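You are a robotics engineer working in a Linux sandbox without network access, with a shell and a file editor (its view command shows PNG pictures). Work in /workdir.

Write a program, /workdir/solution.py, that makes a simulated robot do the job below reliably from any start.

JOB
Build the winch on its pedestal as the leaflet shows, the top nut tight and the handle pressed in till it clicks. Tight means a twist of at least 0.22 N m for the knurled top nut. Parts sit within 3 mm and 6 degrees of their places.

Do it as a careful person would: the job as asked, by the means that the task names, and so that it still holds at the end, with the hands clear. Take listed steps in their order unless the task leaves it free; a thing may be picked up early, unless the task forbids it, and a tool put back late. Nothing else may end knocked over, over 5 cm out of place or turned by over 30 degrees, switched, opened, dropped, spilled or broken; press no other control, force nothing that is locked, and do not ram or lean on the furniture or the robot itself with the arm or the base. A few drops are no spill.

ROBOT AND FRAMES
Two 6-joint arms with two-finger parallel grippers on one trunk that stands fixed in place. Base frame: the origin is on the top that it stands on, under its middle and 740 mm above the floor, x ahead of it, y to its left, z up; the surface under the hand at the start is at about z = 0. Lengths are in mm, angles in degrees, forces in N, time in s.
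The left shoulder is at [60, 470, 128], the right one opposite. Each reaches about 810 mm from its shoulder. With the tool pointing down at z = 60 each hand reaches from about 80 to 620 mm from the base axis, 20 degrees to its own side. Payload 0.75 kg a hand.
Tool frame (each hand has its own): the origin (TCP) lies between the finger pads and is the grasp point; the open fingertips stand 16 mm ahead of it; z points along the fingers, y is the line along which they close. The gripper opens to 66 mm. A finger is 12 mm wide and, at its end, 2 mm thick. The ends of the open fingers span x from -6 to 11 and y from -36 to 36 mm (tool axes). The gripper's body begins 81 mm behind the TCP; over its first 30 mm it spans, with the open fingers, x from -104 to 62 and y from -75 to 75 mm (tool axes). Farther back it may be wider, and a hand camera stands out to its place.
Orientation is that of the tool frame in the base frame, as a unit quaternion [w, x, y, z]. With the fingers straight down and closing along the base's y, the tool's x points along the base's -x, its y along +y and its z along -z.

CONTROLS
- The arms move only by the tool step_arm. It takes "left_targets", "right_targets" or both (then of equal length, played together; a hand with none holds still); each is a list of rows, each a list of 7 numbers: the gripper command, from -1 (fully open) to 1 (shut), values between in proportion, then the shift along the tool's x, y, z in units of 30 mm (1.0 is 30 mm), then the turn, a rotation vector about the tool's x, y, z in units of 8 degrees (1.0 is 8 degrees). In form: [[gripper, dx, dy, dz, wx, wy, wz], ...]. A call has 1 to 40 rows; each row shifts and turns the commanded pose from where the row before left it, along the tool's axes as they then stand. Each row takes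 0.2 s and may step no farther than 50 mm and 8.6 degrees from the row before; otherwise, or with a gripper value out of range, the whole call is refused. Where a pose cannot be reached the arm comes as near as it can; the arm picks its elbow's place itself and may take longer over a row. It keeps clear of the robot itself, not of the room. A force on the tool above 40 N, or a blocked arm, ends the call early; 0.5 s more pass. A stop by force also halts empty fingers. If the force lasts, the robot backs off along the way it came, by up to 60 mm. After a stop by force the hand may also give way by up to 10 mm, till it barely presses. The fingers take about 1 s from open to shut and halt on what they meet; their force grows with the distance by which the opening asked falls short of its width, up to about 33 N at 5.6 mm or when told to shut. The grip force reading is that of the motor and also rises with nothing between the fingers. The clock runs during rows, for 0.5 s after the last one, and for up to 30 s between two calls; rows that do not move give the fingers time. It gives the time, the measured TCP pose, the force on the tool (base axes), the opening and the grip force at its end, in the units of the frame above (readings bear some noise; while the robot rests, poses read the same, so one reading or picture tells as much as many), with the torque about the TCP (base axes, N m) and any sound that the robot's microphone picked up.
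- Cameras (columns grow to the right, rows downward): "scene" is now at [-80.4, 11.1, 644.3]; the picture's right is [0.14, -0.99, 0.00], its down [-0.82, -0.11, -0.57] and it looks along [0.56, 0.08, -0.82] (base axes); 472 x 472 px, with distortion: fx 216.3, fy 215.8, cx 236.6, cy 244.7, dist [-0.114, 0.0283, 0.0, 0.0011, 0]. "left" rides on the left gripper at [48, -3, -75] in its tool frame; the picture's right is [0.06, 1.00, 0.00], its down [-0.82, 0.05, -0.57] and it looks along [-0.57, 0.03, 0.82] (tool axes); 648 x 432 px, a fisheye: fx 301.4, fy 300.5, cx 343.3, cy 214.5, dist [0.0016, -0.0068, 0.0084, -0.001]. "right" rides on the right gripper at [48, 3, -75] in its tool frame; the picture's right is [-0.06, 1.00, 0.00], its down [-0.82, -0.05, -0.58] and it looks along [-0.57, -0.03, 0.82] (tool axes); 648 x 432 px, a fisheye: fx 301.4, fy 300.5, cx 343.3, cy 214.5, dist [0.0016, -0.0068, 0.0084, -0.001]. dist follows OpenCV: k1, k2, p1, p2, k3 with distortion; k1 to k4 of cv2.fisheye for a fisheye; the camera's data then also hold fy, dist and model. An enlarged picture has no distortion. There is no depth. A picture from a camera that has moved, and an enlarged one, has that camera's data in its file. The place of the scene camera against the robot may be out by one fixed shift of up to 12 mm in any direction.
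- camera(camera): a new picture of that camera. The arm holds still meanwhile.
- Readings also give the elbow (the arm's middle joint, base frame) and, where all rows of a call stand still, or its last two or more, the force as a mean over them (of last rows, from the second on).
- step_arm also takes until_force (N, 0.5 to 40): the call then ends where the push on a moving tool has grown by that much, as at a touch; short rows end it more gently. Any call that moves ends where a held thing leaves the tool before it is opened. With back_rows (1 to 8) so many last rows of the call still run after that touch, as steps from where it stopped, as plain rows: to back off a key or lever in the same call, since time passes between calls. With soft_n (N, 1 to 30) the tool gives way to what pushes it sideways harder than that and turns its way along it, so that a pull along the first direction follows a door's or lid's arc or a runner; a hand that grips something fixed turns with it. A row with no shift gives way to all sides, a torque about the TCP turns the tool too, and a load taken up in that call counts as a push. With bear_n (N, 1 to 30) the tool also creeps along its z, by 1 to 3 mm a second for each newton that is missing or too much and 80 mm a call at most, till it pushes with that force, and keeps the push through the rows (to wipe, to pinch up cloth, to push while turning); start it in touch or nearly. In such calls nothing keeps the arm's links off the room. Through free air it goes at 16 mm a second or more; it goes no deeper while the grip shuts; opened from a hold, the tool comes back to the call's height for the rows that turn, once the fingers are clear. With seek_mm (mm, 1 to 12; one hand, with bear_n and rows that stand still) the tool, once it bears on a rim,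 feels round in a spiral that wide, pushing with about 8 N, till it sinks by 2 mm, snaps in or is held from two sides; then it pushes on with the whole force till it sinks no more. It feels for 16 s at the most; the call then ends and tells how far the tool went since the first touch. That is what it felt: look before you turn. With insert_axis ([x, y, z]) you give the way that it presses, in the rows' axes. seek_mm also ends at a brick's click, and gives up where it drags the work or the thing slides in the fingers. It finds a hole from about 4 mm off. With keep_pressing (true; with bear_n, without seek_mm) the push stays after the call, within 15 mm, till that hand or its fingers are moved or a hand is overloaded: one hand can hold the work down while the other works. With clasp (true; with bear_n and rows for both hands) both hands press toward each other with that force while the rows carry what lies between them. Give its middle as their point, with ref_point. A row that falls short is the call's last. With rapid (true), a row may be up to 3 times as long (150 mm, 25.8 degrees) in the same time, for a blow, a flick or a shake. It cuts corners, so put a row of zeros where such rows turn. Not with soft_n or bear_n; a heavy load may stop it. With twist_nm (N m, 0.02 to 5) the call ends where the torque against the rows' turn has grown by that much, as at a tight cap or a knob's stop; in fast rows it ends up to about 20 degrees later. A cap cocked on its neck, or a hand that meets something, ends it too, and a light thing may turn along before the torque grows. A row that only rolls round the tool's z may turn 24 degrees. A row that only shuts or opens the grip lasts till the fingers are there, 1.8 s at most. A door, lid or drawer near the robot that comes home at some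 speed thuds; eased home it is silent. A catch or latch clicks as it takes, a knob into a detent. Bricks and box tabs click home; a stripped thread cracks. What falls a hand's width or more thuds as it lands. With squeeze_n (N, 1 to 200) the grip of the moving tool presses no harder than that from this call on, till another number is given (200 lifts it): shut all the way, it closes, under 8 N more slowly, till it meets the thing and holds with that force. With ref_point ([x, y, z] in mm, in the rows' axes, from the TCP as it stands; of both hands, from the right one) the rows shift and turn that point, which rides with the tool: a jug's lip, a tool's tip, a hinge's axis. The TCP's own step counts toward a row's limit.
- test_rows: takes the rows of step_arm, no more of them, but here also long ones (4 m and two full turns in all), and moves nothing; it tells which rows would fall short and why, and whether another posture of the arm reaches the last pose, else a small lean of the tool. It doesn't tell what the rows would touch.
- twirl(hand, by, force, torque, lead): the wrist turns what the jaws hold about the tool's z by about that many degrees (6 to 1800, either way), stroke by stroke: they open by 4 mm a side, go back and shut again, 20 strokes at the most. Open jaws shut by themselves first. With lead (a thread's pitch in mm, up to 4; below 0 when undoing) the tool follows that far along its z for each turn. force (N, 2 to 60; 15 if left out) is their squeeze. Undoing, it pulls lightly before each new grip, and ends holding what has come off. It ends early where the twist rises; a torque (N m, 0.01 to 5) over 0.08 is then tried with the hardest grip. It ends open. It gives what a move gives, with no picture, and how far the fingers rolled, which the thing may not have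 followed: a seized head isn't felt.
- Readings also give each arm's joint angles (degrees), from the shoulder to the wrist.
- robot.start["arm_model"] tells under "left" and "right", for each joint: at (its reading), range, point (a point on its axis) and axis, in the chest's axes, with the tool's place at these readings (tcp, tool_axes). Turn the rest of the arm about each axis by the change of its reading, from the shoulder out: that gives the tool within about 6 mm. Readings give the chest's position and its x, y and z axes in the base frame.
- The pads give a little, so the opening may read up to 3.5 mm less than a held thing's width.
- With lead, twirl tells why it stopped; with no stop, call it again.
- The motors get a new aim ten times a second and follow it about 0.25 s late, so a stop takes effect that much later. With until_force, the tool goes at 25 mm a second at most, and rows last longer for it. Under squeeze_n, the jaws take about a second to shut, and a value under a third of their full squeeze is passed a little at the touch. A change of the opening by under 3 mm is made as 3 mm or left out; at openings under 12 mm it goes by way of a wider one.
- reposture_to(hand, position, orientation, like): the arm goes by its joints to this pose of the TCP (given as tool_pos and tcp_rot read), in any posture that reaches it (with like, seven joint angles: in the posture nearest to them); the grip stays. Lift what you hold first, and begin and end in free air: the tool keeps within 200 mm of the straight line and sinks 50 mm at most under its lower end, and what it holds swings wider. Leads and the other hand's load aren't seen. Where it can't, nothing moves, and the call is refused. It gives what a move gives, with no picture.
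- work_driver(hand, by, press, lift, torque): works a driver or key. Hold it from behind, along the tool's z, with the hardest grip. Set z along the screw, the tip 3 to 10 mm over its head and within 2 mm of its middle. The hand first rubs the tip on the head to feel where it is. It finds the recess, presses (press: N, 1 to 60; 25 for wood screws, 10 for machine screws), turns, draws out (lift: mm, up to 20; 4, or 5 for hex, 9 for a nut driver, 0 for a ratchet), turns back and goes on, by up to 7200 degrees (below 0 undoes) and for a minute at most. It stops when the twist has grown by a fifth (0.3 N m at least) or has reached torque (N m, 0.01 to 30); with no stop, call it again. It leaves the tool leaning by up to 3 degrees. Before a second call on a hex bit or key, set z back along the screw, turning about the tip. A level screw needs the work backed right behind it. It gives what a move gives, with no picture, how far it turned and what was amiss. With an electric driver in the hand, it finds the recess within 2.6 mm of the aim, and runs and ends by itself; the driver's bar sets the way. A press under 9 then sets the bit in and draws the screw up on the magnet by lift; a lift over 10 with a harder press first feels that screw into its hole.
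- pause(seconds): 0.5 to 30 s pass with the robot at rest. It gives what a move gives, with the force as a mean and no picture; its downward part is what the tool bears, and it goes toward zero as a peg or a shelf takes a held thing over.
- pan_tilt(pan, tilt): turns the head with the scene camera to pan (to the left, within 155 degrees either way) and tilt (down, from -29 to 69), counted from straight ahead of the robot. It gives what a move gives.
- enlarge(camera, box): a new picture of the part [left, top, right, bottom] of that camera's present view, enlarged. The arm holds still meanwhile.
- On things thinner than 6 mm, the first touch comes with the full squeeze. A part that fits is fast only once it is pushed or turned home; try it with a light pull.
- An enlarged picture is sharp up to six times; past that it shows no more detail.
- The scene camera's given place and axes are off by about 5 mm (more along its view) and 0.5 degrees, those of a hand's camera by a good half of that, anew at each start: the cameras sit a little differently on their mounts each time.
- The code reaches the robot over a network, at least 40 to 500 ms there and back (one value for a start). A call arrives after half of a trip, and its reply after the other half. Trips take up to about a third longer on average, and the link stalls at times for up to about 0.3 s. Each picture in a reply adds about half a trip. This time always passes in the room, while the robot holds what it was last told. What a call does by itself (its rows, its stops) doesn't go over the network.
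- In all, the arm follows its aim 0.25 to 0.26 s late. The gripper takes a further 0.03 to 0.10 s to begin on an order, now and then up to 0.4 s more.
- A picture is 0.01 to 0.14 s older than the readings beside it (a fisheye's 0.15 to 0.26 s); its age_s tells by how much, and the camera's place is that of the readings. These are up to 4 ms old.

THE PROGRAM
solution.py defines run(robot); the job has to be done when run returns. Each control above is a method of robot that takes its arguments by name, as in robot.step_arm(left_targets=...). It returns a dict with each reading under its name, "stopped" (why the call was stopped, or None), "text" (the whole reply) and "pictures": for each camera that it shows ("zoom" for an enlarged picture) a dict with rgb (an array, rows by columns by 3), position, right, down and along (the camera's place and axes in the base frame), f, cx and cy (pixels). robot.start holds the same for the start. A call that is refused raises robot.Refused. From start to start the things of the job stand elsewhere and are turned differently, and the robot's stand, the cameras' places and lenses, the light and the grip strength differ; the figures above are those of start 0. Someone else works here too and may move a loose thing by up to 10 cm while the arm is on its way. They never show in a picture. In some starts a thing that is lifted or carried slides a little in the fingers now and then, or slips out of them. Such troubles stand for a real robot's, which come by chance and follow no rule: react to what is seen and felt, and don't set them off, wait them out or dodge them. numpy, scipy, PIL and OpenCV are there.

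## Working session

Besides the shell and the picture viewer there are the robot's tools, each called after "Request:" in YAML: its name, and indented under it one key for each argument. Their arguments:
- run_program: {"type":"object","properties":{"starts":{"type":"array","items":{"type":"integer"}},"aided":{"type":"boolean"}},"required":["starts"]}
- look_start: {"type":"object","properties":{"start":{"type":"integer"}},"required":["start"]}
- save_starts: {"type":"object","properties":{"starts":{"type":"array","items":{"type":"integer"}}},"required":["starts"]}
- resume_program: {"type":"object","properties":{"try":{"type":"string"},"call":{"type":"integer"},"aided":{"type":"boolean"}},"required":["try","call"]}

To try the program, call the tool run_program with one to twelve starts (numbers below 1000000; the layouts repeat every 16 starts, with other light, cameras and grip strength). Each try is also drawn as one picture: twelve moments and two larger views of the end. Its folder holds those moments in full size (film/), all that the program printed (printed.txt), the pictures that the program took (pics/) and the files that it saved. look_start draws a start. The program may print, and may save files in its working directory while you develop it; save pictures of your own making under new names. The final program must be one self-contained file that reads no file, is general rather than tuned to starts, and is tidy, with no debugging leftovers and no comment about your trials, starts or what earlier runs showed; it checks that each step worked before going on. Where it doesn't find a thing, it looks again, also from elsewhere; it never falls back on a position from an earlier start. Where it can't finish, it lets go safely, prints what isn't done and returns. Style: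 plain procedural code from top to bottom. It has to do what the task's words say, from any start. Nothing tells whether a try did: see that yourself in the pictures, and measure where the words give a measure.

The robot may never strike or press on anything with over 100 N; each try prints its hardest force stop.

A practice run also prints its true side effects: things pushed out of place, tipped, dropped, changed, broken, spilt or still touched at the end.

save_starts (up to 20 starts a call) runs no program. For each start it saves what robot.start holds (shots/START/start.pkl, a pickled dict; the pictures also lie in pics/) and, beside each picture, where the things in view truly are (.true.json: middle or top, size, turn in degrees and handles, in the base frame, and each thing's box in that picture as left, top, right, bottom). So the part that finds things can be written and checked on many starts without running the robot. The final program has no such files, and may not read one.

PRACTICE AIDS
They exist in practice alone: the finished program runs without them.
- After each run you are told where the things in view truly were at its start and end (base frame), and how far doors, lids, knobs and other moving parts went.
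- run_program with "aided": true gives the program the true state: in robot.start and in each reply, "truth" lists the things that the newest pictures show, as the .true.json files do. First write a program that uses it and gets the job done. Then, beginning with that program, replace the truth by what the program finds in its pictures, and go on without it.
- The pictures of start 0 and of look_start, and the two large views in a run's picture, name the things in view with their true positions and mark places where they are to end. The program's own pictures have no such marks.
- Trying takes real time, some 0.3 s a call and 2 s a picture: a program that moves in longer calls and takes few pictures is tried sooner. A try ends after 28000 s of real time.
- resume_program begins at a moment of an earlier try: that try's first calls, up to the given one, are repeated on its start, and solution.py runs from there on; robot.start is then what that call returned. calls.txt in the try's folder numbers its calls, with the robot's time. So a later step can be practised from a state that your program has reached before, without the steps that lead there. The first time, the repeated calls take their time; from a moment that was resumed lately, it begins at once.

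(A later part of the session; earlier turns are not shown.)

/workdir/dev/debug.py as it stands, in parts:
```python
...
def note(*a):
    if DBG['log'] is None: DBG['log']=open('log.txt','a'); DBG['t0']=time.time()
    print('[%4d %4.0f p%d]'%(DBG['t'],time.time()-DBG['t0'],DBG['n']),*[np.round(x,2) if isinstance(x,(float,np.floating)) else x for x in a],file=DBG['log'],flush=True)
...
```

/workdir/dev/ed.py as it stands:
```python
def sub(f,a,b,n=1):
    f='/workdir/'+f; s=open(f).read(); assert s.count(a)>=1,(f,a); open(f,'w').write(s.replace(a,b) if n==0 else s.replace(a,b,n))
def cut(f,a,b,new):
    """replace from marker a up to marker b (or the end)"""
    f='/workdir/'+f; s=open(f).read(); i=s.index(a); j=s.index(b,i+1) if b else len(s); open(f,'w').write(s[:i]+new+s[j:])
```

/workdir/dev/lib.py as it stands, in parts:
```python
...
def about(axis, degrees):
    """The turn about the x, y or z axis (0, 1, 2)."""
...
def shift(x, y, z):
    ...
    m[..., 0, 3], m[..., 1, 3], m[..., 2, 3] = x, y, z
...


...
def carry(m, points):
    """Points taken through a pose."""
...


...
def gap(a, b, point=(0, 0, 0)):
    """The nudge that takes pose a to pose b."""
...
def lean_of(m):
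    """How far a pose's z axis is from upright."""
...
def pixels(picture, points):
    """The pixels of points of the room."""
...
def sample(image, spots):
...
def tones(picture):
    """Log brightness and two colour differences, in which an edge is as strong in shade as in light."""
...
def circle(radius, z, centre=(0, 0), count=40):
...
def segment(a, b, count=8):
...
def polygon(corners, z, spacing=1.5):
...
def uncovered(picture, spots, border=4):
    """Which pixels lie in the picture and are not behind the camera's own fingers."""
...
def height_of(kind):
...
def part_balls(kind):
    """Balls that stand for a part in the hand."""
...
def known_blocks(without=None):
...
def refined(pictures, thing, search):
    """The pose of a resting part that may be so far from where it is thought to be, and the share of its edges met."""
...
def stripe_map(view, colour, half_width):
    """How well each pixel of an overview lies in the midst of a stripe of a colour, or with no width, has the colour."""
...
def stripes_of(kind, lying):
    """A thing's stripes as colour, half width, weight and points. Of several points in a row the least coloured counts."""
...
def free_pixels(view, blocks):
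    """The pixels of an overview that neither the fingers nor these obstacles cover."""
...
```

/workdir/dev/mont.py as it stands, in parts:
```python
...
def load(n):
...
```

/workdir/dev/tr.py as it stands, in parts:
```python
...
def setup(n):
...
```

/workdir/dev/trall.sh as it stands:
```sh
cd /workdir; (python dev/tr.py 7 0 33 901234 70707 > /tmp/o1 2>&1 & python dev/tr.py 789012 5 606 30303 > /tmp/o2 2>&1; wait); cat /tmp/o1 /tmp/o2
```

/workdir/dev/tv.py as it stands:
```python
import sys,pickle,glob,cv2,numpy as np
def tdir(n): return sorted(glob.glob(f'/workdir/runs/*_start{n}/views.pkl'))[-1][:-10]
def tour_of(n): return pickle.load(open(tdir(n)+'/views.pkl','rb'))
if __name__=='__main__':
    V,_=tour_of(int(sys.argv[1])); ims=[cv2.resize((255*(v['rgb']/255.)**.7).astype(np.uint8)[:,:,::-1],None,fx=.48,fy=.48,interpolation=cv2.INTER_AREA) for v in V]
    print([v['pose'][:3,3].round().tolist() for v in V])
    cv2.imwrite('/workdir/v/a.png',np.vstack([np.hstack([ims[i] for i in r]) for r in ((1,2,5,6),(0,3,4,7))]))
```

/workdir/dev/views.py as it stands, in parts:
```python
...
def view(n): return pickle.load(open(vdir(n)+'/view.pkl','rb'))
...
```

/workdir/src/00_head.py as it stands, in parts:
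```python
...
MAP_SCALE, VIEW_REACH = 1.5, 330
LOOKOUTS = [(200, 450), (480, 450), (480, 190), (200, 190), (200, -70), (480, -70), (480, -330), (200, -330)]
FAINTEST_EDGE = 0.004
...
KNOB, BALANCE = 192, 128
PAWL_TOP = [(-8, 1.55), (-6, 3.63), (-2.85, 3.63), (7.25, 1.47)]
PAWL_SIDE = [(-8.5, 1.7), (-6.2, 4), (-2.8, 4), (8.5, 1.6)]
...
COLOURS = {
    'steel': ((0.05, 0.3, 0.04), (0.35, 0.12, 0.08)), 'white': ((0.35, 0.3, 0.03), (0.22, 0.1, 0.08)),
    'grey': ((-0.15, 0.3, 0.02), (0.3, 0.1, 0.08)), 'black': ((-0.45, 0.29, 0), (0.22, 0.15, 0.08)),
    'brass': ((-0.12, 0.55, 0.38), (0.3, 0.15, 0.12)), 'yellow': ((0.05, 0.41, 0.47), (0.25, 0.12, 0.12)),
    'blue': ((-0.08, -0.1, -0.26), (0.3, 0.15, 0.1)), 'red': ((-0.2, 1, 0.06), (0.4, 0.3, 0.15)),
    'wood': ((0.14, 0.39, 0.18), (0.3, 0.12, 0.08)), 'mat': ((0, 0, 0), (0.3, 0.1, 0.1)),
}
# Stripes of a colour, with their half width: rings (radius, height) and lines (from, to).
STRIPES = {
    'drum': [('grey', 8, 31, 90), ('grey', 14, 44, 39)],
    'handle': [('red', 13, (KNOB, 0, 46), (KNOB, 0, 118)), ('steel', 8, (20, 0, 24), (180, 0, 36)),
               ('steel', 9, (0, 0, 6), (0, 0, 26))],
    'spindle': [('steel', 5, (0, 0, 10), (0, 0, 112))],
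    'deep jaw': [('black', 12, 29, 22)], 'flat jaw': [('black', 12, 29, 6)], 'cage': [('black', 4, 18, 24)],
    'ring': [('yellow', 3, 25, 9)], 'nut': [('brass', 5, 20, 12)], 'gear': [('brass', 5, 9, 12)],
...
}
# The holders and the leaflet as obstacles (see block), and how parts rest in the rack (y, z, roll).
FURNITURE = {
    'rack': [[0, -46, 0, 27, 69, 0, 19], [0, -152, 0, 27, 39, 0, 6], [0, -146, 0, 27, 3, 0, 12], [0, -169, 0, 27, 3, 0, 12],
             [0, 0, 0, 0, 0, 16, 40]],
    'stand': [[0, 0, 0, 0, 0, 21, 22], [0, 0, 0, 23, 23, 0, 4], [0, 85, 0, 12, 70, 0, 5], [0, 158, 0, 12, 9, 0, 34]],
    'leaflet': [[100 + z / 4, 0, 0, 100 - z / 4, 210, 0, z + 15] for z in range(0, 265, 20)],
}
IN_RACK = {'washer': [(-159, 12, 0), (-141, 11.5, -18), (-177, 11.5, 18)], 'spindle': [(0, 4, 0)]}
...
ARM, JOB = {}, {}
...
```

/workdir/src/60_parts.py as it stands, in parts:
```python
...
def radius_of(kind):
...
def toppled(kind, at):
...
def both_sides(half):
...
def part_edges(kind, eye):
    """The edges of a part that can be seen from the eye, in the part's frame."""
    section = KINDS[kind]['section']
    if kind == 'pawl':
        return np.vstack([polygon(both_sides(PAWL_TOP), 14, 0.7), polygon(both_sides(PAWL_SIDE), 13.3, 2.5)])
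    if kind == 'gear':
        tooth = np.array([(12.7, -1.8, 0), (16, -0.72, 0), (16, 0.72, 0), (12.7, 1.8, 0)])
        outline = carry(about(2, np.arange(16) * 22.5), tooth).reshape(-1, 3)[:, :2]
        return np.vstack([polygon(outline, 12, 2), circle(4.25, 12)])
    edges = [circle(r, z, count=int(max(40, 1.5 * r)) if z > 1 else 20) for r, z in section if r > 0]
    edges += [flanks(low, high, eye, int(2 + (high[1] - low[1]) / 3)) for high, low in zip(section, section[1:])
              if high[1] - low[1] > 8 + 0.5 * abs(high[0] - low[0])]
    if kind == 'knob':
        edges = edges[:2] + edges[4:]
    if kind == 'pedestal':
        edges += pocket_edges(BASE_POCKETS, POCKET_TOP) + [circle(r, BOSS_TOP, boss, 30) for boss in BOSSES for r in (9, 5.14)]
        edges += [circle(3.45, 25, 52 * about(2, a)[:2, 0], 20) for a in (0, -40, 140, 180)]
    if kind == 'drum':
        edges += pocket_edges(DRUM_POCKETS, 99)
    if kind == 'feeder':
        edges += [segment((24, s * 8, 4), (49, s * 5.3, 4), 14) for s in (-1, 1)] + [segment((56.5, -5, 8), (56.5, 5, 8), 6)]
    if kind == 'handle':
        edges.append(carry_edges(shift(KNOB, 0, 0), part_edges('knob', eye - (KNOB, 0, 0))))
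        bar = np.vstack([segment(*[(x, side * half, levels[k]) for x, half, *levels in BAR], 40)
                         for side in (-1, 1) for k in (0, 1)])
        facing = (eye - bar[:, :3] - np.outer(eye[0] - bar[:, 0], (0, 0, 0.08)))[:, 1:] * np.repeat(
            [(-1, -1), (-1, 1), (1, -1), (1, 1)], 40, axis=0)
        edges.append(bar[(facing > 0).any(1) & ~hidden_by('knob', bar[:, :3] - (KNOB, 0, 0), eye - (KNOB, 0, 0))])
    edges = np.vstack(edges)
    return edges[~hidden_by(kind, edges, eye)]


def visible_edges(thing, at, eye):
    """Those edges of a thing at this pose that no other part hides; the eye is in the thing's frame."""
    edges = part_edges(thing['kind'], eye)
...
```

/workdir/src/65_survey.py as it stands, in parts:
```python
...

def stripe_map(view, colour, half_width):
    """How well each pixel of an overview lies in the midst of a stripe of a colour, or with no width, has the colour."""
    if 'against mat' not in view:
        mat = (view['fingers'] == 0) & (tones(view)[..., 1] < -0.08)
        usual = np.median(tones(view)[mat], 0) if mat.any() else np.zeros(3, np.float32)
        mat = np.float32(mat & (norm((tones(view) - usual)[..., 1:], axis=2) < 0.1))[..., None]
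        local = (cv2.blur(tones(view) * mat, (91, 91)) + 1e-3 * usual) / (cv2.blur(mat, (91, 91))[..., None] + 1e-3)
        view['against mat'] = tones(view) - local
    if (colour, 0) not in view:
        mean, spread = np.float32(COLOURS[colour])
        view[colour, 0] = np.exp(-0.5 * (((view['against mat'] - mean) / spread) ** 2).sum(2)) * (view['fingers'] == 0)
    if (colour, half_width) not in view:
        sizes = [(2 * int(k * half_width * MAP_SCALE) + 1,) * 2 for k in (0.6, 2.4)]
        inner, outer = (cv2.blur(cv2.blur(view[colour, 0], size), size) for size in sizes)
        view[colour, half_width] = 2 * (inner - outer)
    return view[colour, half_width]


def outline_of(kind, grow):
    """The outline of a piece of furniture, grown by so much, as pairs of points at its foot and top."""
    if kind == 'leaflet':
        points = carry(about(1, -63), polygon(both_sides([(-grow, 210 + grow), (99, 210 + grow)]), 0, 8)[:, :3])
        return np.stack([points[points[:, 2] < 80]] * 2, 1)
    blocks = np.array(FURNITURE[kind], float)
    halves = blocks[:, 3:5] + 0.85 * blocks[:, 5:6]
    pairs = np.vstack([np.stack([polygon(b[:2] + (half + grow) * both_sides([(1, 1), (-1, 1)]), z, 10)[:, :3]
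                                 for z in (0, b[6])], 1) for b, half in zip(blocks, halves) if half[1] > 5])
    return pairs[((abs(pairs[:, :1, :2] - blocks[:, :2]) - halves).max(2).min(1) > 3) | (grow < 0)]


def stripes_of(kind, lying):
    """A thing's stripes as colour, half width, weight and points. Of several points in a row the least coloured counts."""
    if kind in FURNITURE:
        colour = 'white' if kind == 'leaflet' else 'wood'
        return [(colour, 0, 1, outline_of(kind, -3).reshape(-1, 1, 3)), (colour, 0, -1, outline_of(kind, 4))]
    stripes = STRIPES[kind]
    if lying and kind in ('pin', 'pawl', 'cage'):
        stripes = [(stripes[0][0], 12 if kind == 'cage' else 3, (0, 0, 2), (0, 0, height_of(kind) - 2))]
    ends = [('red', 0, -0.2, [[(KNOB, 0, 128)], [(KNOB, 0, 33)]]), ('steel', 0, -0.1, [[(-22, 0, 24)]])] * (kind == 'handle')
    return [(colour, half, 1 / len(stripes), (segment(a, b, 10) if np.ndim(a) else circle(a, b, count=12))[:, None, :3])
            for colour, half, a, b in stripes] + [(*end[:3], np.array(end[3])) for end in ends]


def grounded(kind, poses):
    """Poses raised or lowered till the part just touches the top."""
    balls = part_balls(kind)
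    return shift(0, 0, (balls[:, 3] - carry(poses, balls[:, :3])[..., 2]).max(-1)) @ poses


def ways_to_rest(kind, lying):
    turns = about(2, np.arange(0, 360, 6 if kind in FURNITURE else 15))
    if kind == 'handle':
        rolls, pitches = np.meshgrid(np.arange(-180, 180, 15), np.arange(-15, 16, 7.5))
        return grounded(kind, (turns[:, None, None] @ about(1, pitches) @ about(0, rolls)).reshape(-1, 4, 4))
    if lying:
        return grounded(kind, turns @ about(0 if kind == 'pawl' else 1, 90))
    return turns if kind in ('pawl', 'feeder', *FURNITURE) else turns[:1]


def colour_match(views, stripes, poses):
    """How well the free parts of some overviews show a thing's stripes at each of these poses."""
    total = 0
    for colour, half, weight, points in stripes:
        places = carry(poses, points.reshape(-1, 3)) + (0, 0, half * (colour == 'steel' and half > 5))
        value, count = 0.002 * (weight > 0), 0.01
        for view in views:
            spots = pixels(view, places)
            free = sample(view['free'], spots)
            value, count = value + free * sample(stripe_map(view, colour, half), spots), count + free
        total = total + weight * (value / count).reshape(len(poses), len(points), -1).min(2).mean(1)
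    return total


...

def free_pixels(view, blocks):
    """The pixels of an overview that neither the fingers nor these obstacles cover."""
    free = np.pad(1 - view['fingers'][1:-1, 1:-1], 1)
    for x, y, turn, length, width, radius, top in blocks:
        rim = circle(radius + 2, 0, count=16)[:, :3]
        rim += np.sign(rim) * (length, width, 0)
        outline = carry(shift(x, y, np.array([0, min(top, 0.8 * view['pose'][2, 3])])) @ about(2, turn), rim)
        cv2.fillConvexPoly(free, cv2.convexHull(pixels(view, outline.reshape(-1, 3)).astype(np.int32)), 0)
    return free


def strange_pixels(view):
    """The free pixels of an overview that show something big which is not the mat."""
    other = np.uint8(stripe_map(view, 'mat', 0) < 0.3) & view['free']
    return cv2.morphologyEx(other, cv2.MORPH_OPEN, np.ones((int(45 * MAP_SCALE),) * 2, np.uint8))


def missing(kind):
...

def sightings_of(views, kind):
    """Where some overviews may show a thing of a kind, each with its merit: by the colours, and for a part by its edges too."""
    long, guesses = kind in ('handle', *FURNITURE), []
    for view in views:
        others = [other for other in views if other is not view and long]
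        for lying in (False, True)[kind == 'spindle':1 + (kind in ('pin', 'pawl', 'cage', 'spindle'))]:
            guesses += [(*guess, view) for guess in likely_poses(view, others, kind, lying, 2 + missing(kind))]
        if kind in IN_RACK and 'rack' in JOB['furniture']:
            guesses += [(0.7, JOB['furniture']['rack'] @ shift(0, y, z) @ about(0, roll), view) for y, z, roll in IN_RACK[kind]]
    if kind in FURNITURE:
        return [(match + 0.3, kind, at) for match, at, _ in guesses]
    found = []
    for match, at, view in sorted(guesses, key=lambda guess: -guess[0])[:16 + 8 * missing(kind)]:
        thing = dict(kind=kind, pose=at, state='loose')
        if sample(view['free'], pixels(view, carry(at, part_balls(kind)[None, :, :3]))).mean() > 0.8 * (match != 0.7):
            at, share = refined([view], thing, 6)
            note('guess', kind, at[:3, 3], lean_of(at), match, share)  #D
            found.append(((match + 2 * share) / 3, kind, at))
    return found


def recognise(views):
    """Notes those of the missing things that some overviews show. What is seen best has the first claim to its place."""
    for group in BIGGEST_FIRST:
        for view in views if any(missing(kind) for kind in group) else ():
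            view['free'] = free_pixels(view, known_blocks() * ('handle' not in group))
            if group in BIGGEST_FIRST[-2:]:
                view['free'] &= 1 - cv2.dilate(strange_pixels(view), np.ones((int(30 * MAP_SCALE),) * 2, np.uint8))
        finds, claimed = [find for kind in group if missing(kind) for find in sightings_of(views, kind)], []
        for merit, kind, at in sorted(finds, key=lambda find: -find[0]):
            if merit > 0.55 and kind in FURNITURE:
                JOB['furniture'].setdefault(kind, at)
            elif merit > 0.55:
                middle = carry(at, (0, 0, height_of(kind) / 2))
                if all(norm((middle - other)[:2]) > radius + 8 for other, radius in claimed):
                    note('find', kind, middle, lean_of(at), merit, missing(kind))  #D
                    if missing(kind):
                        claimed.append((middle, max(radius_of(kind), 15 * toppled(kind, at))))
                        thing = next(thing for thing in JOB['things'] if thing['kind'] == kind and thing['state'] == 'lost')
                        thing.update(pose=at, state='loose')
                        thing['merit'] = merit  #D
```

View /workdir/v/a.png

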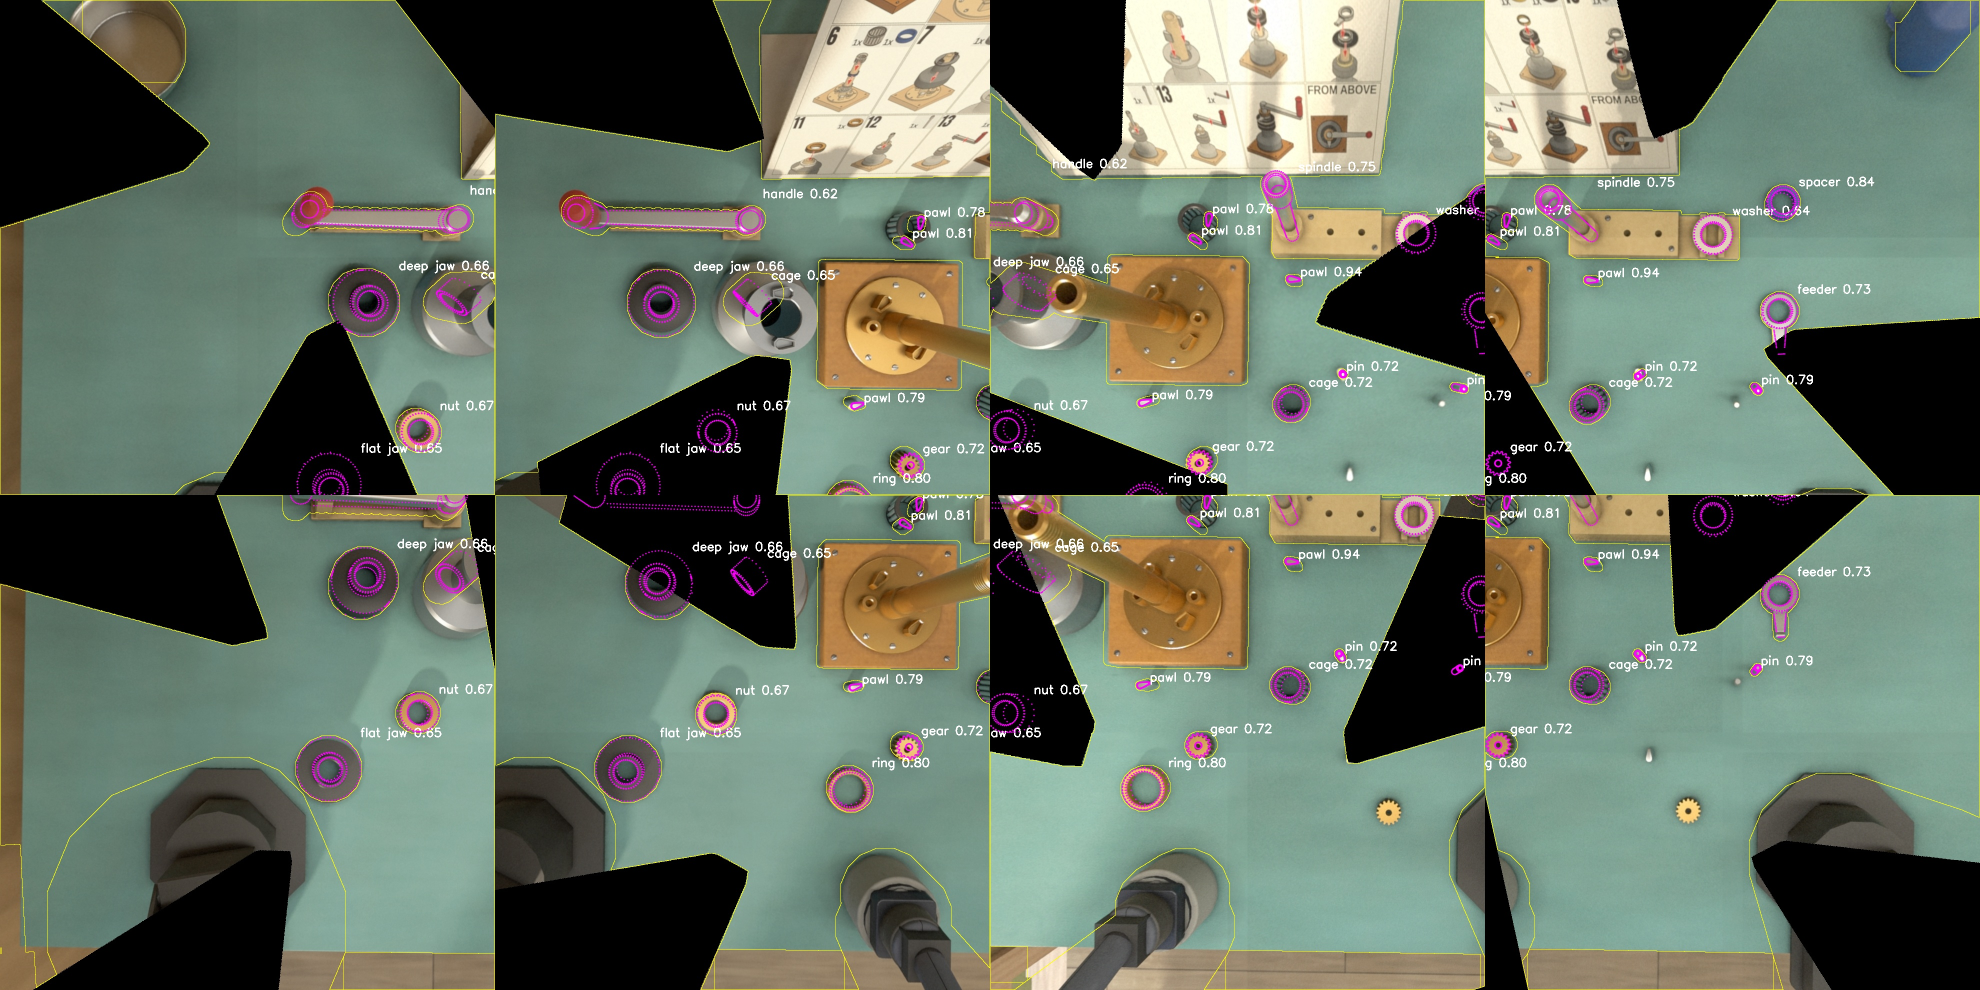

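```bash
cd /workdir && cat > /tmp/cs.py <<'E'
import sys; sys.path.insert(0,'/workdir/dev')
from tr import *
S={}
for n in (7,0,33,901234,70707,789012,5,606,30303):
    V,P,T=setup(n)
    for v in V:
        v['free']=free_pixels(v,known_blocks()); stripe_map(v,'mat',0)
        for k,c,yaw,tilt in T:
            if k not in STRIPES or tilt>10: continue
            at=shift(c[0],c[1],c[2]-height_of(k)/2)@about(2,yaw)
            if k=='feeder': at=at@about(2,-90)@shift(-17,0,0)
            u=pixels(v,carry(at,part_balls(k)[None,:,:3]))
            if sample(v['free'],u).mean()<0.99: continue
            at,share=refined([v],dict(kind=k,pose=at,state='loose'),5)
            if share<0.45: S.setdefault((k,'fail'),[]).append(share); continue
            for i,(col,half,w,pts) in enumerate(stripes_of(k,False)):
                u=pixels(v,carry(at,pts[:,0])[None]); S.setdefault((k,i,col),[]).append(np.r_[np.median(sample(v['against mat'],u)[0],0),sample(stripe_map(v,col,half),u).mean(),share])
for k,a in sorted(S.items(),key=lambda x:x[0][0]):
    a=np.array(a)
    if a.ndim==1: print(k,len(a)); continue
    print('%-26s'%str(k),len(a),*[np.percentile(a[:,i],[3,50,97]) for i in range(5)])
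E
python /tmp/cs.py
```

```text
('cage', 0, 'black')       46 [-0.26 -0.13 -0.  ] [0.24 0.26 0.29] [-0.01 -0.01  0.01] [0.14 0.33 0.63] [0.65 0.79 0.88]
('deep jaw', 0, 'black')   16 [-0.26 -0.16 -0.05] [0.25 0.27 0.31] [-0.01 -0.    0.01] [0.23 0.39 0.63] [0.69 0.78 0.84]
('drum', 0, 'grey')        11 [0.09 0.23 0.47] [0.23 0.25 0.28] [-0.02 -0.01  0.02] [-0.1   0.09  0.33] [0.64 0.71 0.77]
('drum', 1, 'grey')        11 [0.04 0.14 0.23] [0.23 0.25 0.26] [-0.02 -0.01 -0.  ] [0.31 0.44 0.55] [0.64 0.71 0.77]
('feeder', 0, 'steel')     4 [0.12 0.3  0.32] [0.26 0.26 0.32] [-0.01 -0.01  0.03] [0.55 0.59 0.95] [0.74 0.75 0.79]
('feeder', 1, 'steel')     4 [0.15 0.32 0.36] [0.25 0.26 0.3 ] [-0.02 -0.02  0.01] [0.46 0.51 0.9 ] [0.74 0.75 0.79]
('flat jaw', 0, 'black')   16 [-0.34 -0.17 -0.1 ] [0.25 0.26 0.3 ] [-0.01 -0.01  0.  ] [0.32 0.49 0.82] [0.73 0.78 0.84]
('gear', 0, 'brass')       54 [-0.21 -0.03  0.23] [0.38 0.5  0.57] [0.26 0.33 0.43] [0.14 0.79 1.  ] [0.51 0.75 0.91]
('gear', 'fail') 1
('pawl', 0, 'steel')       125 [0.   0.17 0.39] [0.21 0.27 0.35] [-0.05 -0.01  0.06] [0.23 0.86 1.19] [0.63 0.91 1.  ]
('pin', 0, 'steel')        37 [-0.03  0.09  0.38] [0.22 0.27 0.37] [-0.05 -0.    0.09] [0.42 1.05 1.39] [0.58 0.73 0.85]
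('ring', 0, 'yellow')      17 [0.06 0.11 0.13] [0.21 0.39 0.41] [0.24 0.41 0.46] [0.01 0.79 0.86] [0.51 0.65 0.83]
('ring', 'fail') 1
('spacer', 0, 'blue')      24 [-0.06  0.02  0.05] [-0.1  -0.03  0.02] [-0.26 -0.24 -0.21] [0.61 0.79 0.95] [0.68 0.82 0.86]
('spacer', 'fail') 1
('washer', 0, 'white')     18 [0.29 0.31 0.34] [0.2  0.29 0.3 ] [-0.04  0.02  0.03] [0.38 1.01 1.06] [0.56 0.65 0.75]
```

```bash
cd /workdir && cat > /tmp/cs2.py <<'E'
import sys; sys.path.insert(0,'/workdir/dev')
from tr import *
S={}
for n in (7,0,33,901234,70707,789012,5,606,30303):
    V,P,T=setup(n); A,J,_=pickle.load(open('/tmp/tr/%d.pkl'%n,'rb'))
    H=[t for t in J['things'] if t['kind']=='handle'][0]['pose']; N=[t for t in J['things'] if t['kind']=='nut'][0]
    pts={'rack':carry(P@shift(116,-145,0),[(x,y,19) for x in (-15,15) for y in (-30,-45,-100)]),'knob':carry(H,[(KNOB,0,z) for z in range(55,100,8)]),
     'bar':carry(H,[(x,0,21+.08*x) for x in range(30,170,20)])+(0,0,8),'leaflet':carry(J['furniture']['leaflet']@about(1,-63),[(4,y,0) for y in range(-200,200,20)]),'nut':carry(N['pose'],circle(20,12,count=12)[:,:3])}
    for v in V:
        v['free']=free_pixels(v,[]); stripe_map(v,'mat',0)
        for k,p in pts.items():
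            u=pixels(v,p[None]); f=sample(v['free'],u)[0]>0
            if f.mean()>0.7: S.setdefault(k,[]).append(np.median(sample(v['against mat'],u)[0][f],0))
for k,a in S.items():
    a=np.array(a); print('%-10s'%str(k),len(a),*[np.percentile(a[:,i],[5,50,95]) for i in range(3)])
E
python /tmp/cs2.py
```

```text
knob       26 [-0.35 -0.08  0.12] [0.86 1.01 1.12] [0.01 0.03 0.06]
bar        24 [0.13 0.27 0.58] [0.24 0.27 0.33] [-0.03 -0.    0.04]
nut        23 [-0.14  0.    0.21] [0.24 0.47 0.56] [0.02 0.32 0.42]
rack       26 [0.16 0.2  0.24] [0.33 0.38 0.39] [0.13 0.17 0.18]
leaflet    12 [0.21 0.25 0.3 ] [0.26 0.28 0.28] [0.01 0.02 0.02]
```

```bash
cd /workdir && python - <<'E'
import sys; sys.path.insert(0,'dev')
from ed import *
f='src/00_head.py'
cut(f,"    'steel': ((0.05","# Stripes of a colour",'''    'steel': ((0.2, 0.27, 0), (0.35, 0.1, 0.07)), 'white': ((0.3, 0.28, 0.02), (0.2, 0.1, 0.07)),
    'black': ((-0.2, 0.27, 0), (0.22, 0.1, 0.07)), 'brass': ((0, 0.5, 0.34), (0.35, 0.15, 0.12)),
    'yellow': ((0.1, 0.38, 0.43), (0.25, 0.12, 0.12)), 'blue': ((0, -0.04, -0.24), (0.3, 0.15, 0.1)),
    'red': ((-0.1, 1, 0.03), (0.4, 0.3, 0.15)), 'wood': ((0.2, 0.38, 0.17), (0.25, 0.1, 0.07)),
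    'not mat': ((0, 0, 0), (0.4, 0.1, 0.1)),
}
''')
sub(f,"[('grey', 8, 31, 90), ('grey', 14, 44, 39)]","[('steel', 0, 31, 90), ('steel', 0, 52, 36)]")
sub(f,"'deep jaw': [('black', 12, 29, 22)], 'flat jaw': [('black', 12, 29, 6)]","'deep jaw': [('black', 0, 36, 21)], 'flat jaw': [('black', 0, 36, 5)]")
sub(f,"# Stripes of a colour, with their half width: rings","# Stripes of a colour, with their half width (0 within a patch): rings")
f='src/65_survey.py'
sub(f,'''        view[colour, 0] = np.exp(-0.5 * (((view['against mat'] - mean) / spread) ** 2).sum(2)) * (view['fingers'] == 0)
''','''        likeness = np.exp(-0.5 * (((view['against mat'] - mean) / spread) ** 2).sum(2))
        view[colour, 0] = (1 - likeness if colour == 'not mat' else likeness) * (view['fingers'] == 0)
''')
sub(f,"stripe_map(view, 'mat', 0) < 0.3","stripe_map(view, 'not mat', 0) > 0.7")
cut(f,"    ends = [('red'","def grounded",'''    if kind == 'handle':
        beside = [('red', 0, -0.2, np.array([[(KNOB, 0, 128)], [(KNOB, 0, 33)]])), ('steel', 0, -0.1, np.array([[(-22, 0, 24)]]))]
    else:
        radius = np.hypot(radius_of(kind), height_of(kind) / 2 * lying) + 4
        rims = [circle(radius, 0, count=12)[:, :3] + (0, 0, z) for z in (0, height_of(kind))]
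        if lying:
            rims = [carry(shift(0, 0, height_of(kind) / 2) @ about(0 if kind == 'pawl' else 1, 90), rims[0])]
        beside = [('not mat', 0, -0.7, np.stack(rims, 1))]
    return [(colour, half, 1 / len(stripes), (segment(a, b, 10) if np.ndim(a) else circle(a, b, count=12))[:, None, :3])
            for colour, half, a, b in stripes] + beside


''')
sub(f,'''            found.append(((match + 2 * share) / 3, kind, at))
    return found
''','''            found.append(((min(match, 1) + 2 * share) / 3 - 0.08 * toppled(kind, at), at, view))
    return [((merit + max([merit - 0.15] + [second for second, place, other in found if other is not view
                                           and norm(gap(at, place)[:3]) < 12 and toppled(kind, at) == toppled(kind, place)])) / 2
             + merit / 100, kind, at) for merit, at, view in found]
''')
sub(f,'''    free = np.pad(1 - view['fingers'][1:-1, 1:-1], 1)
''','''    free = np.zeros_like(view['fingers'])
    cv2.fillConvexPoly(free, pixels(view, WORK_AREA).astype(np.int32), 1)
    free = np.pad((free > view['fingers'])[1:-1, 1:-1], 1).astype(np.uint8)
''')
sub('src/00_head.py',"LOOKOUTS =","WORK_AREA = [(-50, -590, 0), (780, -590, 0), (780, 740, 0), (-50, 740, 0)]\nLOOKOUTS =")
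f='src/60_parts.py'
sub(f,'''    if kind == 'pawl':
        return np.vstack([polygon''','''    if kind == 'pawl' and eye[2] < 0.5 * norm(eye[:2]):
        corners = both_sides(PAWL_SIDE)
        across = corners @ (eye[1], -eye[0])
        ends = corners[[across.argmin(), across.argmax()]]
        return np.vstack([segment((*end, 1), (*end, 13), 14) for end in ends]
                         + [segment((*ends[0], z), (*ends[1], z), 16) for z in (0, 14)])
    if kind == 'pawl':
        return np.vstack([polygon''')
E
python build.py; sh dev/trall.sh
```

```text
1977 lines
7 39s | L [229.  18.] 1 | missing feeder | H [[173.0, 255.0, 14.0], [111.0, 36.0, 16.0]] 90 0.80 | med 1.8 low (0.7, 'deep jaw')
0 36s | L [212.   3.] -1 | missing  | H [[304.0, 324.0, 16.0], [88.0, 394.0, 23.0]] 87 0.72 | pin [ 432. -265.] d 159 yaw -109 m 0.70 lean 0 | pawl [ 375. -117.] d 60 yaw 175 m 0.90 lean 0 | med 1.0 low (0.55, 'cage')
33 38s | L [243.   6.] -2 | missing washer | H [[86.0, 115.0, 13.0], [178.0, 323.0, 21.0]] 87 0.69 | pin [464.   6.] d 60 yaw -6 m 0.58 lean 0 | pawl [ 285. -105.] d 171 yaw 89 m 0.91 lean 0 | med 1.0 low (0.58, 'pin')
901234 36s | stand OFF [-399.  765.] -91 | L [243.   4.] -0 | missing  | H [[131.0, 191.0, 7.0], [133.0, 384.0, 126.0]] 1 0.70 | med 1.8 low (0.56, 'washer')
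70707 35s | L [196. -48.] 1 | missing washer | H [[132.0, 184.0, -0.0], [125.0, 386.0, 103.0]] 7 0.70 | med 1.3 low (0.6, 'drum')
789012 39s | L [247. -21.] -1 | missing spindle | H [[-41.0, 319.0, 13.0], [-202.0, 159.0, 23.0]] 87 0.80 | med 1.9 low (0.64, 'nut')
5 39s | L [216. -24.] 4 | missing washer,drum | H [[99.0, 71.0, 0.0], [-103.0, 94.0, 103.0]] 14 0.59 | pawl [ 415. -163.] d 40 yaw -129 m 0.90 lean 0 | med 2.2 low (0.59, 'handle')
606 38s | L [219.   1.] 0 | missing washer,drum | H [[224.0, 261.0, 14.0], [110.0, 65.0, 20.0]] 91 0.58 | pin [506. 114.] d 30 yaw -168 m 0.65 lean 0 | med 1.4 low (0.58, 'handle')
30303 38s | stand OFF [128. 190.] 0 | L [235.  35.] 0 | missing washer | H [[133.0, 191.0, 5.0], [123.0, 377.0, 136.0]] 6 0.72 | med 1.4 low (0.63, 'drum')
```

```bash
cd /workdir && cat > /tmp/cr.py <<'E'
import sys; sys.path.insert(0,'/workdir/dev')
from tr import *
rows=[]
for a in sys.argv[1:]:
    n,x,y,*r=map(int,a.split(',')); r=r[0] if r else 40; V,P,T=setup(n); ims=[]
    for v in V:
        u=pixels(v,np.array([x,y,10.])).astype(int)
        if (u>20).all() and (u<970).all() and not v['fingers'][u[1],u[0]]:
            im=cv2.getRectSubPix((255*(v['rgb']/255.)**.75).astype(np.uint8)[:,:,::-1].copy(),(3*r,3*r),tuple(map(float,u))); ims.append(cv2.resize(im,(240,240),interpolation=cv2.INTER_CUBIC))
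    ims=(ims+[np.zeros((240,240,3),np.uint8)]*4)[:4]; row=np.hstack(ims); cv2.putText(row,a,(3,16),0,.6,(0,255,255),2); rows.append(row)
if len(rows)%2: rows.append(rows[0]*0)
cv2.imwrite('/workdir/v/a.png',np.vstack([np.hstack(rows[i:i+2]) for i in range(0,len(rows),2)]))
E
python /tmp/cr.py 0,375,-117,20 33,285,-105,20 5,415,-163,20 606,503,90,30 33,445,-260 5,362,193,90 606,366,184,90 7,610,-225,50; grep -E 'guess (pin|pawl) \[ ?3(69|7.)\.' /tmp/tr/log0.txt | cut -c15-100; grep 'guess washer' /tmp/tr/log33.txt | cut -c15-100|head -20; grep 'guess drum' /tmp/tr/log5.txt | cut -c15-100|head;  grep 'guess feeder' /tmp/tr/log7.txt | cut -c15-100|head
```

```text
 guess pawl [ 374.86 -116.6    -0.24] 0.0 1.0 0.84
 guess pawl [ 375.73 -115.82   -0.31] 0.0 0.99 0.7
 guess pawl [ 375.67 -115.02   -0.27] 0.0 0.91 0.84
 guess pawl [ 375.83 -115.05   -0.62] 0.0 0.91 0.87
 guess pin [ 373.09 -118.24    0.05] 0.0 1.35 0.65
 guess pin [ 372.44 -117.37    0.16] 0.0 1.19 0.77
 guess pin [ 372.31 -117.33    0.1 ] 0.0 1.15 0.62
 guess pin [ 372.98 -117.43    0.01] 0.0 1.08 0.46
 guess pin [ 374.38 -113.72    0.35] 0.0 0.99 0.61
 guess washer [ 440.84 -253.1    12.12] 18.2 0.7 0.41
 guess washer [ 445.17 -283.69   12.25] 17.87 0.7 0.21
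 guess drum [344.52 135.81   0.15] 0.0 0.6 0.33
 guess drum [365.51 191.63   0.85] 0.0 0.6 0.6
 guess drum [365.43 191.47   0.46] 0.0 0.59 0.63
 guess drum [322.14 123.16   0.28] 0.0 0.52 0.35
 guess drum [322.13 123.     0.45] 0.0 0.52 0.35
 guess drum [322.37 123.22   0.47] 0.0 0.52 0.35
 guess drum [143.82 174.63  -0.3 ] 0.0 0.3 0.22
 guess feeder [ 556.4  -206.42    0.32] 0.0 0.46 0.69
 guess feeder [266.26  48.82  -0.01] 0.0 0.43 0.24
 guess feeder [295.47  19.     0.44] 0.0 0.42 0.21
 guess feeder [266.59  46.93  -0.31] 0.0 0.41 0.41
 guess feeder [300.45  14.75  -0.84] 0.0 0.41 0.38
 guess feeder [229.52  56.42   0.36] 0.0 0.4 0.19
 guess feeder [265.82   7.03   0.46] 0.0 0.39 0.39
 guess feeder [179.96  52.38   0.17] 0.0 0.34 0.19
 guess feeder [ 535.21 -175.      0.88] 0.0 0.33 0.23
 guess feeder [ 535.83 -237.52   -0.32] 0.0 0.32 0.25
```

View /workdir/v/a.png

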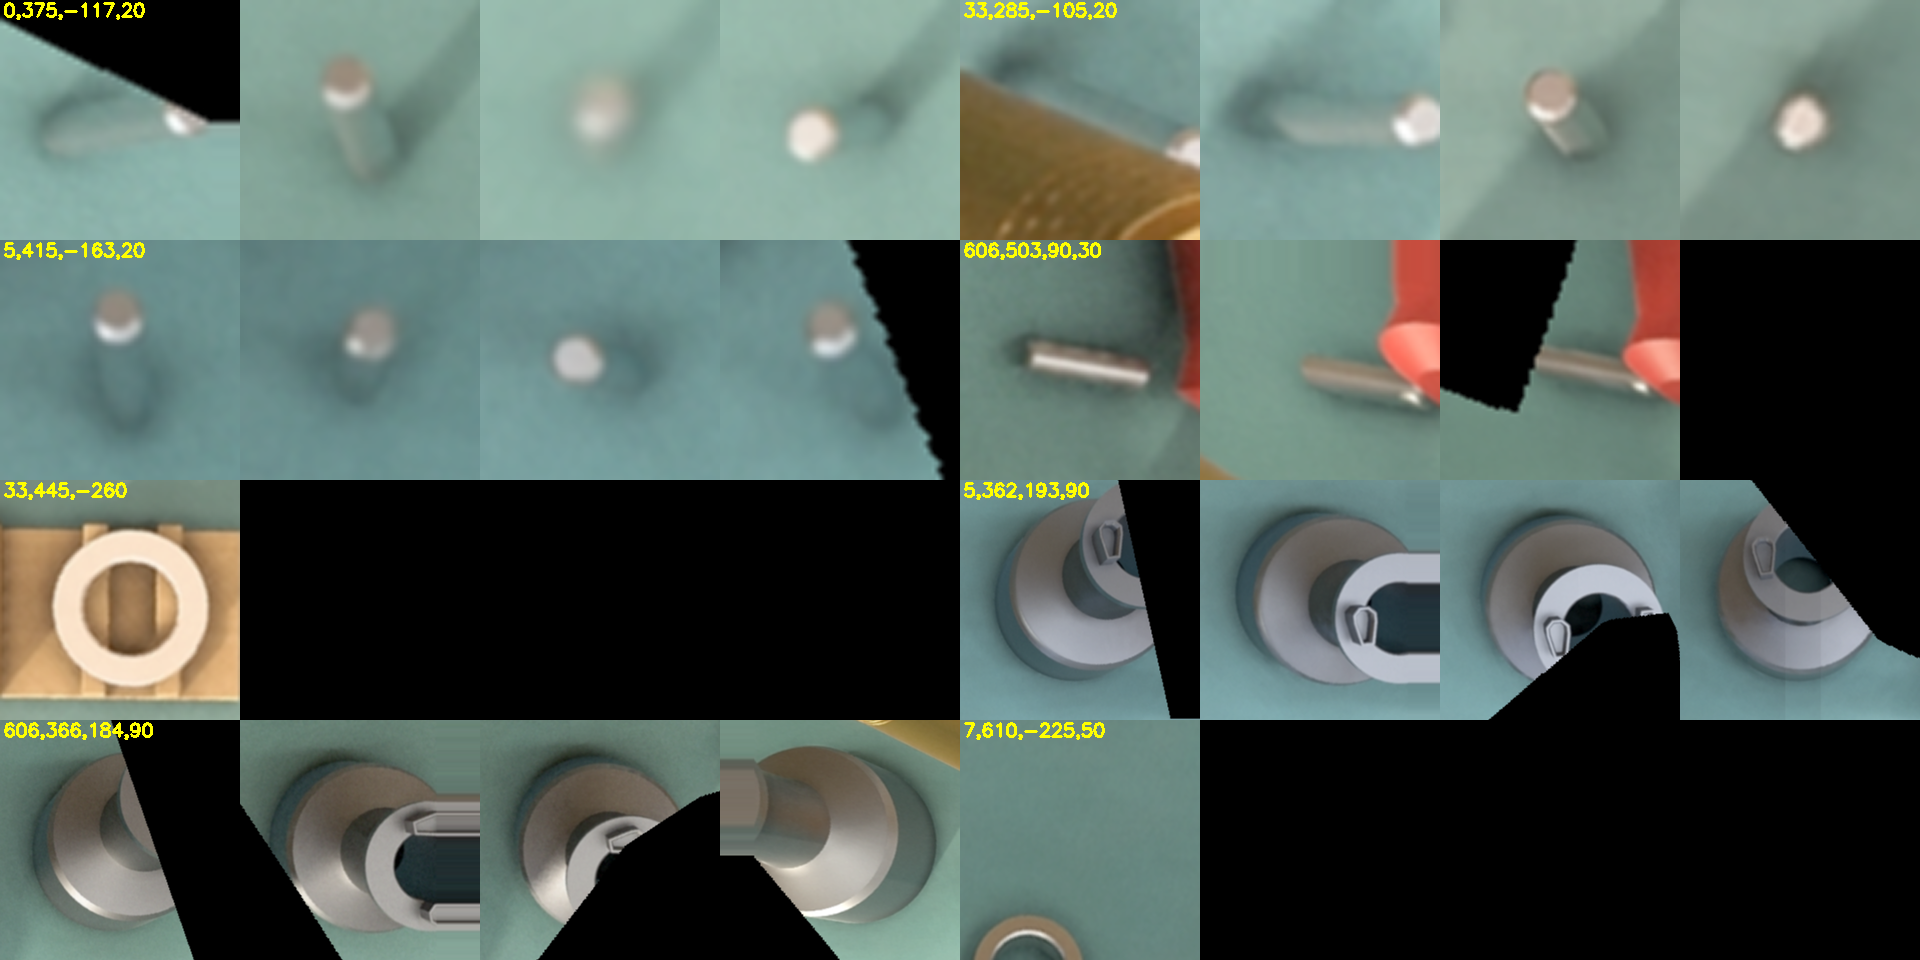

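```bash
cd /workdir && python - <<'E'
import sys; sys.path.insert(0,'dev')
from ed import *
f='src/00_head.py'
cut(f,"# Stripes of a colour, with","# The holders and the leaflet",'''# The colour of a part, and rings (radius, height) on which it shows from above.
PAINT = {
    'drum': ('steel', (31, 90), (52, 36)), 'deep jaw': ('black', (36, 21), (19, 34)), 'flat jaw': ('black', (36, 5), (19, 15)),
    'cage': ('black', (18, 24)), 'ring': ('yellow', (25, 9)), 'nut': ('brass', (20, 12)), 'gear': ('brass', (9, 12)),
    'washer': ('white', (20, 5)), 'spacer': ('blue', (18, 10)), 'feeder': ('steel', (19, 9)), 'pin': ('steel', (2, 30)),
    'pawl': ('steel',), 'spindle': ('steel',),
}
''')
f='src/65_survey.py'
cut(f,"def stripe_map(","def outline_of",'''def colour_map(view, colour):
    """How much each pixel of an overview looks like a colour."""
    if 'against mat' not in view:
        mat = (view['fingers'] == 0) & (tones(view)[..., 1] < -0.08)
        usual = np.median(tones(view)[mat], 0) if mat.any() else np.zeros(3, np.float32)
        mat = np.float32(mat & (norm((tones(view) - usual)[..., 1:], axis=2) < 0.1))[..., None]
        local = (cv2.blur(tones(view) * mat, (91, 91)) + 1e-3 * usual) / (cv2.blur(mat, (91, 91))[..., None] + 1e-3)
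        view['against mat'] = tones(view) - local
    if colour not in view:
        mean, spread = np.float32(COLOURS[colour])
        likeness = np.exp(-0.5 * (((view['against mat'] - mean) / spread) ** 2).sum(2))
        view[colour] = 1 - likeness if colour == 'not mat' else likeness
    return view[colour]


''')
cut(f,"def stripes_of(","def grounded",'''def pattern_of(kind, lying):
    """Where a thing shows a colour and where it shows none: the colour, a weight, and rows of points of which the least
    coloured counts."""
    if kind in FURNITURE:
        colour = 'white' if kind == 'leaflet' else 'wood'
        return [(colour, 1, outline_of(kind, -3).reshape(-1, 1, 3)), (colour, -1, outline_of(kind, 4))]
    if kind == 'handle':
        knob = np.vstack([circle(10, z, (KNOB, 0), 4) for z in (48, 60, 80, 100, 115)])[:, None, :3]
        bar = np.array([[(x, 0, 21 + 0.08 * x)] for x in range(20, 180, 16)] + [[(x, 0, z)] for x in (-9, 9) for z in (8, 22)])
        beside = np.array([[(x, 18 * s, 21 + 0.08 * x), (x, 0, 21 + 0.08 * x + 16 * s), (x, 0, 21 + 0.08 * x - 16 * s)]
                           for x in (40, 90, 140) for s in (-1, 1)] + [[(-22, 0, 22)] * 3])
        return [('red', 0.6, knob), ('steel', 0.5, bar), ('steel', -0.3, beside),
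                ('red', -0.2, np.array([[(KNOB, 0, 130)], [(KNOB, 0, 30)]]))]
    (colour, *rings), radius, height = PAINT[kind], radius_of(kind), height_of(kind)
    if lying:
        box = both_sides([(1, 1), (-1, 1)])
        inside, outside = (carry(shift(0, 0, height / 2) @ about(0, 90), polygon(box * size, 0, height / 4)[:, :3])
                           for size in ((radius / 2, height / 2 - 2), (radius + 3, height / 2 + 3)))
        return [(colour, 1, inside[:, None]), ('not mat', -1, outside[:, None])]
    if kind == 'pawl':
        inside, outside = (polygon(both_sides(PAWL_TOP) * size, 14, 4)[:, None, :3] for size in ((0.8, 0.5), (1.3, 1.9)))
        return [(colour, 1, inside), ('not mat', -1, outside)]
    inside = [circle(r, z, count=12) for r, z in rings] + [segment((28, 0, 4), (50, 0, 4))] * (kind == 'feeder')
    outside = [circle(radius + 3, z, count=12)[:, :3] for z in (height * (kind == 'pin'), height)]
    return [(colour, 1, np.vstack(inside)[:, None, :3]), ('not mat', -1, np.stack(outside, 1))]


''')
sub(f,"turns @ about(0 if kind == 'pawl' else 1, 90)","turns @ about(0, 90)")
cut(f,"def colour_match(","def free_pixels",'''def colour_match(views, pattern, poses):
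    """How well the free parts of some overviews show a thing's pattern at each of these poses."""
    total = 0
    for colour, weight, points in pattern:
        places = carry(poses, points.reshape(-1, 3))
        value, count = 0.002, 0.01
        for view in views:
            spots = pixels(view, places)
            free = sample(view['free'], spots)
            value, count = value + free * sample(colour_map(view, colour), spots), count + free
        total = total + weight * (value / count).reshape(len(poses), len(points), -1).min(2).mean(1)
    return total


def likely_poses(view, others, kind, lying, count):
    """The poses in which a thing's pattern best matches an overview, and some others with it, each with its match."""
    pattern, rests, random = pattern_of(kind, lying), ways_to_rest(kind, lying), np.random.default_rng(0)
    colour, _, points = pattern[0]
    marks = np.vstack([points[::3, 0] for *_, points in pattern])
    rows, columns = np.nonzero((colour_map(view, colour) * view['free'])[::3, ::3] > 0.5)
    if not len(rows):
        return []
    spots = random.integers(len(rows), size=min(3 * len(rows) * len(rests), 20000))
    rests = random.choice(rests, len(spots))
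    eye, anchors = view['pose'][:3, 3], carry(rests, random.choice(points, len(spots)))[:, 0]
    rays = np.c_[view['cy'] - 3 * rows[spots], view['cx'] - 3 * columns[spots]] / view['f']
    poses = shift(*(eye[:2] + rays * (eye[2] - anchors[:, 2:]) - anchors[:, :2]).T, 0) @ rests
    poses = poses[np.argsort(-colour_match([view], pattern, poses))[:1000]]
    matches = colour_match([view] + others, pattern, poses)
    poses, found = poses[np.argsort(-matches)[:(matches > 0.2).sum()]], []
    while len(poses) and len(found) < count:
        best = poses[0]
        for size in (15, 8, 4, 4, 2, 2, 1, 0.5)[3 * (np.ptp(marks) < 150):]:
            x, y, *angles = size * random.normal(size=(5, 100)) * (np.arange(100) > 0)
            middle = shift(*carry(best, marks.mean(0)))
            tilts = about(0, angles[0]) @ about(1, angles[1]) if kind == 'handle' else np.eye(4)
            tries = shift(x, y, 0) @ middle @ about(2, angles[2] * 30 / np.ptp(marks)) @ tilts @ inv(middle) @ best
            tries = grounded(kind, tries) if kind == 'handle' else tries
            matches = colour_match([view] + others, pattern, tries)
            best = tries[matches.argmax()]
        found.append((matches.max(), best))
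        for done in (poses[0], best):
            poses = poses[norm(carry(poses, marks.mean(0)) - carry(done, marks.mean(0)), axis=1) > 15]
    return found


''')
sub(f,"stripe_map(view, 'not mat', 0)","colour_map(view, 'not mat')")
cut(f,"def sightings_of(","def recognise",'''def sightings_of(views, kind):
    """Where some overviews may show a thing of a kind, each with its merit: by the colours, for a part by its edges too,
    and more if a second overview agrees."""
    long, guesses, found = kind in ('handle', *FURNITURE), [], []
    for view in views:
        others = [other for other in views if other is not view and long]
        for lying in (False, True)[kind == 'spindle':1 + (kind in ('pin', 'pawl', 'cage', 'spindle'))]:
            guesses += [(*guess, view) for guess in likely_poses(view, others, kind, lying, 1 + missing(kind))]
    if kind in FURNITURE:
        return [(match + 0.3, kind, at) for match, at, _ in guesses]
    guesses = sorted(guesses, key=lambda guess: -guess[0])[:8 + 6 * missing(kind)]
    if kind in IN_RACK and 'rack' in JOB['furniture']:
        guesses += [(0.7, JOB['furniture']['rack'] @ shift(0, y, z) @ about(0, roll), view)
                    for y, z, roll in IN_RACK[kind] for view in views]
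    for match, at, view in guesses:
        if uncovered(view, pixels(view, carry(at, part_balls(kind)[:, :3]))).mean() > 0.7:
            at, share = refined([view], dict(kind=kind, pose=at, state='loose'), 6)
            note('guess', kind, at[:3, 3], lean_of(at), match, share)  #D
            found.append(((match + share) / 2, at, view))
    agreeing = [[second for second, place, other in found if other is not view and norm((place - at)[:3, 3]) < 10]
                for _, at, view in found]
    return [(0.6 * merit + 0.4 * min(max(seconds + [merit - 0.15]), merit), kind, at)
            for (merit, at, _), seconds in zip(found, agreeing)]


''')
E
python build.py; sh dev/trall.sh
```

```text
1977 lines
7 25s | L [229.  18.] 1 | missing feeder | H [[173.0, 255.0, 14.0], [111.0, 36.0, 16.0]] 90 0.85 | pin [ 606. -108.] d 7 yaw 144 m 0.68 lean 0 | med 1.5 low (0.67, 'deep jaw')
0 25s | L [212.   3.] -1 | missing  | H [[304.0, 325.0, 14.0], [88.0, 394.0, 29.0]] 83 0.69 | med 0.9 low (0.63, 'cage')
33 27s | L [243.   6.] -2 | missing  | H [[85.0, 114.0, 13.0], [180.0, 321.0, 20.0]] 85 0.72 | med 0.9 low (0.63, 'gear')
901234 24s | L [243.   4.] -0 | missing ring | H [[130.0, 191.0, 8.0], [131.0, 383.0, 131.0]] 0 0.69 | med 1.6 low (0.66, 'nut')
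70707 24s | stand OFF [127. 188.] -0 | L [196. -48.] 1 | missing drum | H [[132.0, 187.0, -0.0], [127.0, 385.0, 113.0]] 4 0.68 | med 1.4 low (0.64, 'gear')
789012 26s | L [247. -21.] -1 | missing  | H [[-41.0, 319.0, 12.0], [-202.0, 159.0, 26.0]] 83 0.77 | med 2.0 low (0.62, 'deep jaw')
5 25s | L [215.  -5.] 4 | missing handle | cage [155. -74.] d 5 yaw -33 m 0.86 lean 0 | med 2.0 low (0.58, 'drum')
606 27s | L [219.   1.] 0 | missing drum | H [[223.0, 262.0, 19.0], [110.0, 65.0, 21.0]] 89 0.75 | pin [504.  89.] d 5 yaw -0 m 0.64 lean 90 | med 2.1 low (0.63, 'washer')
30303 24s | L [235.  35.] 0 | missing  | H [[132.0, 194.0, 2.0], [126.0, 372.0, 144.0]] 7 0.69 | med 1.2 low (0.63, 'drum')
```

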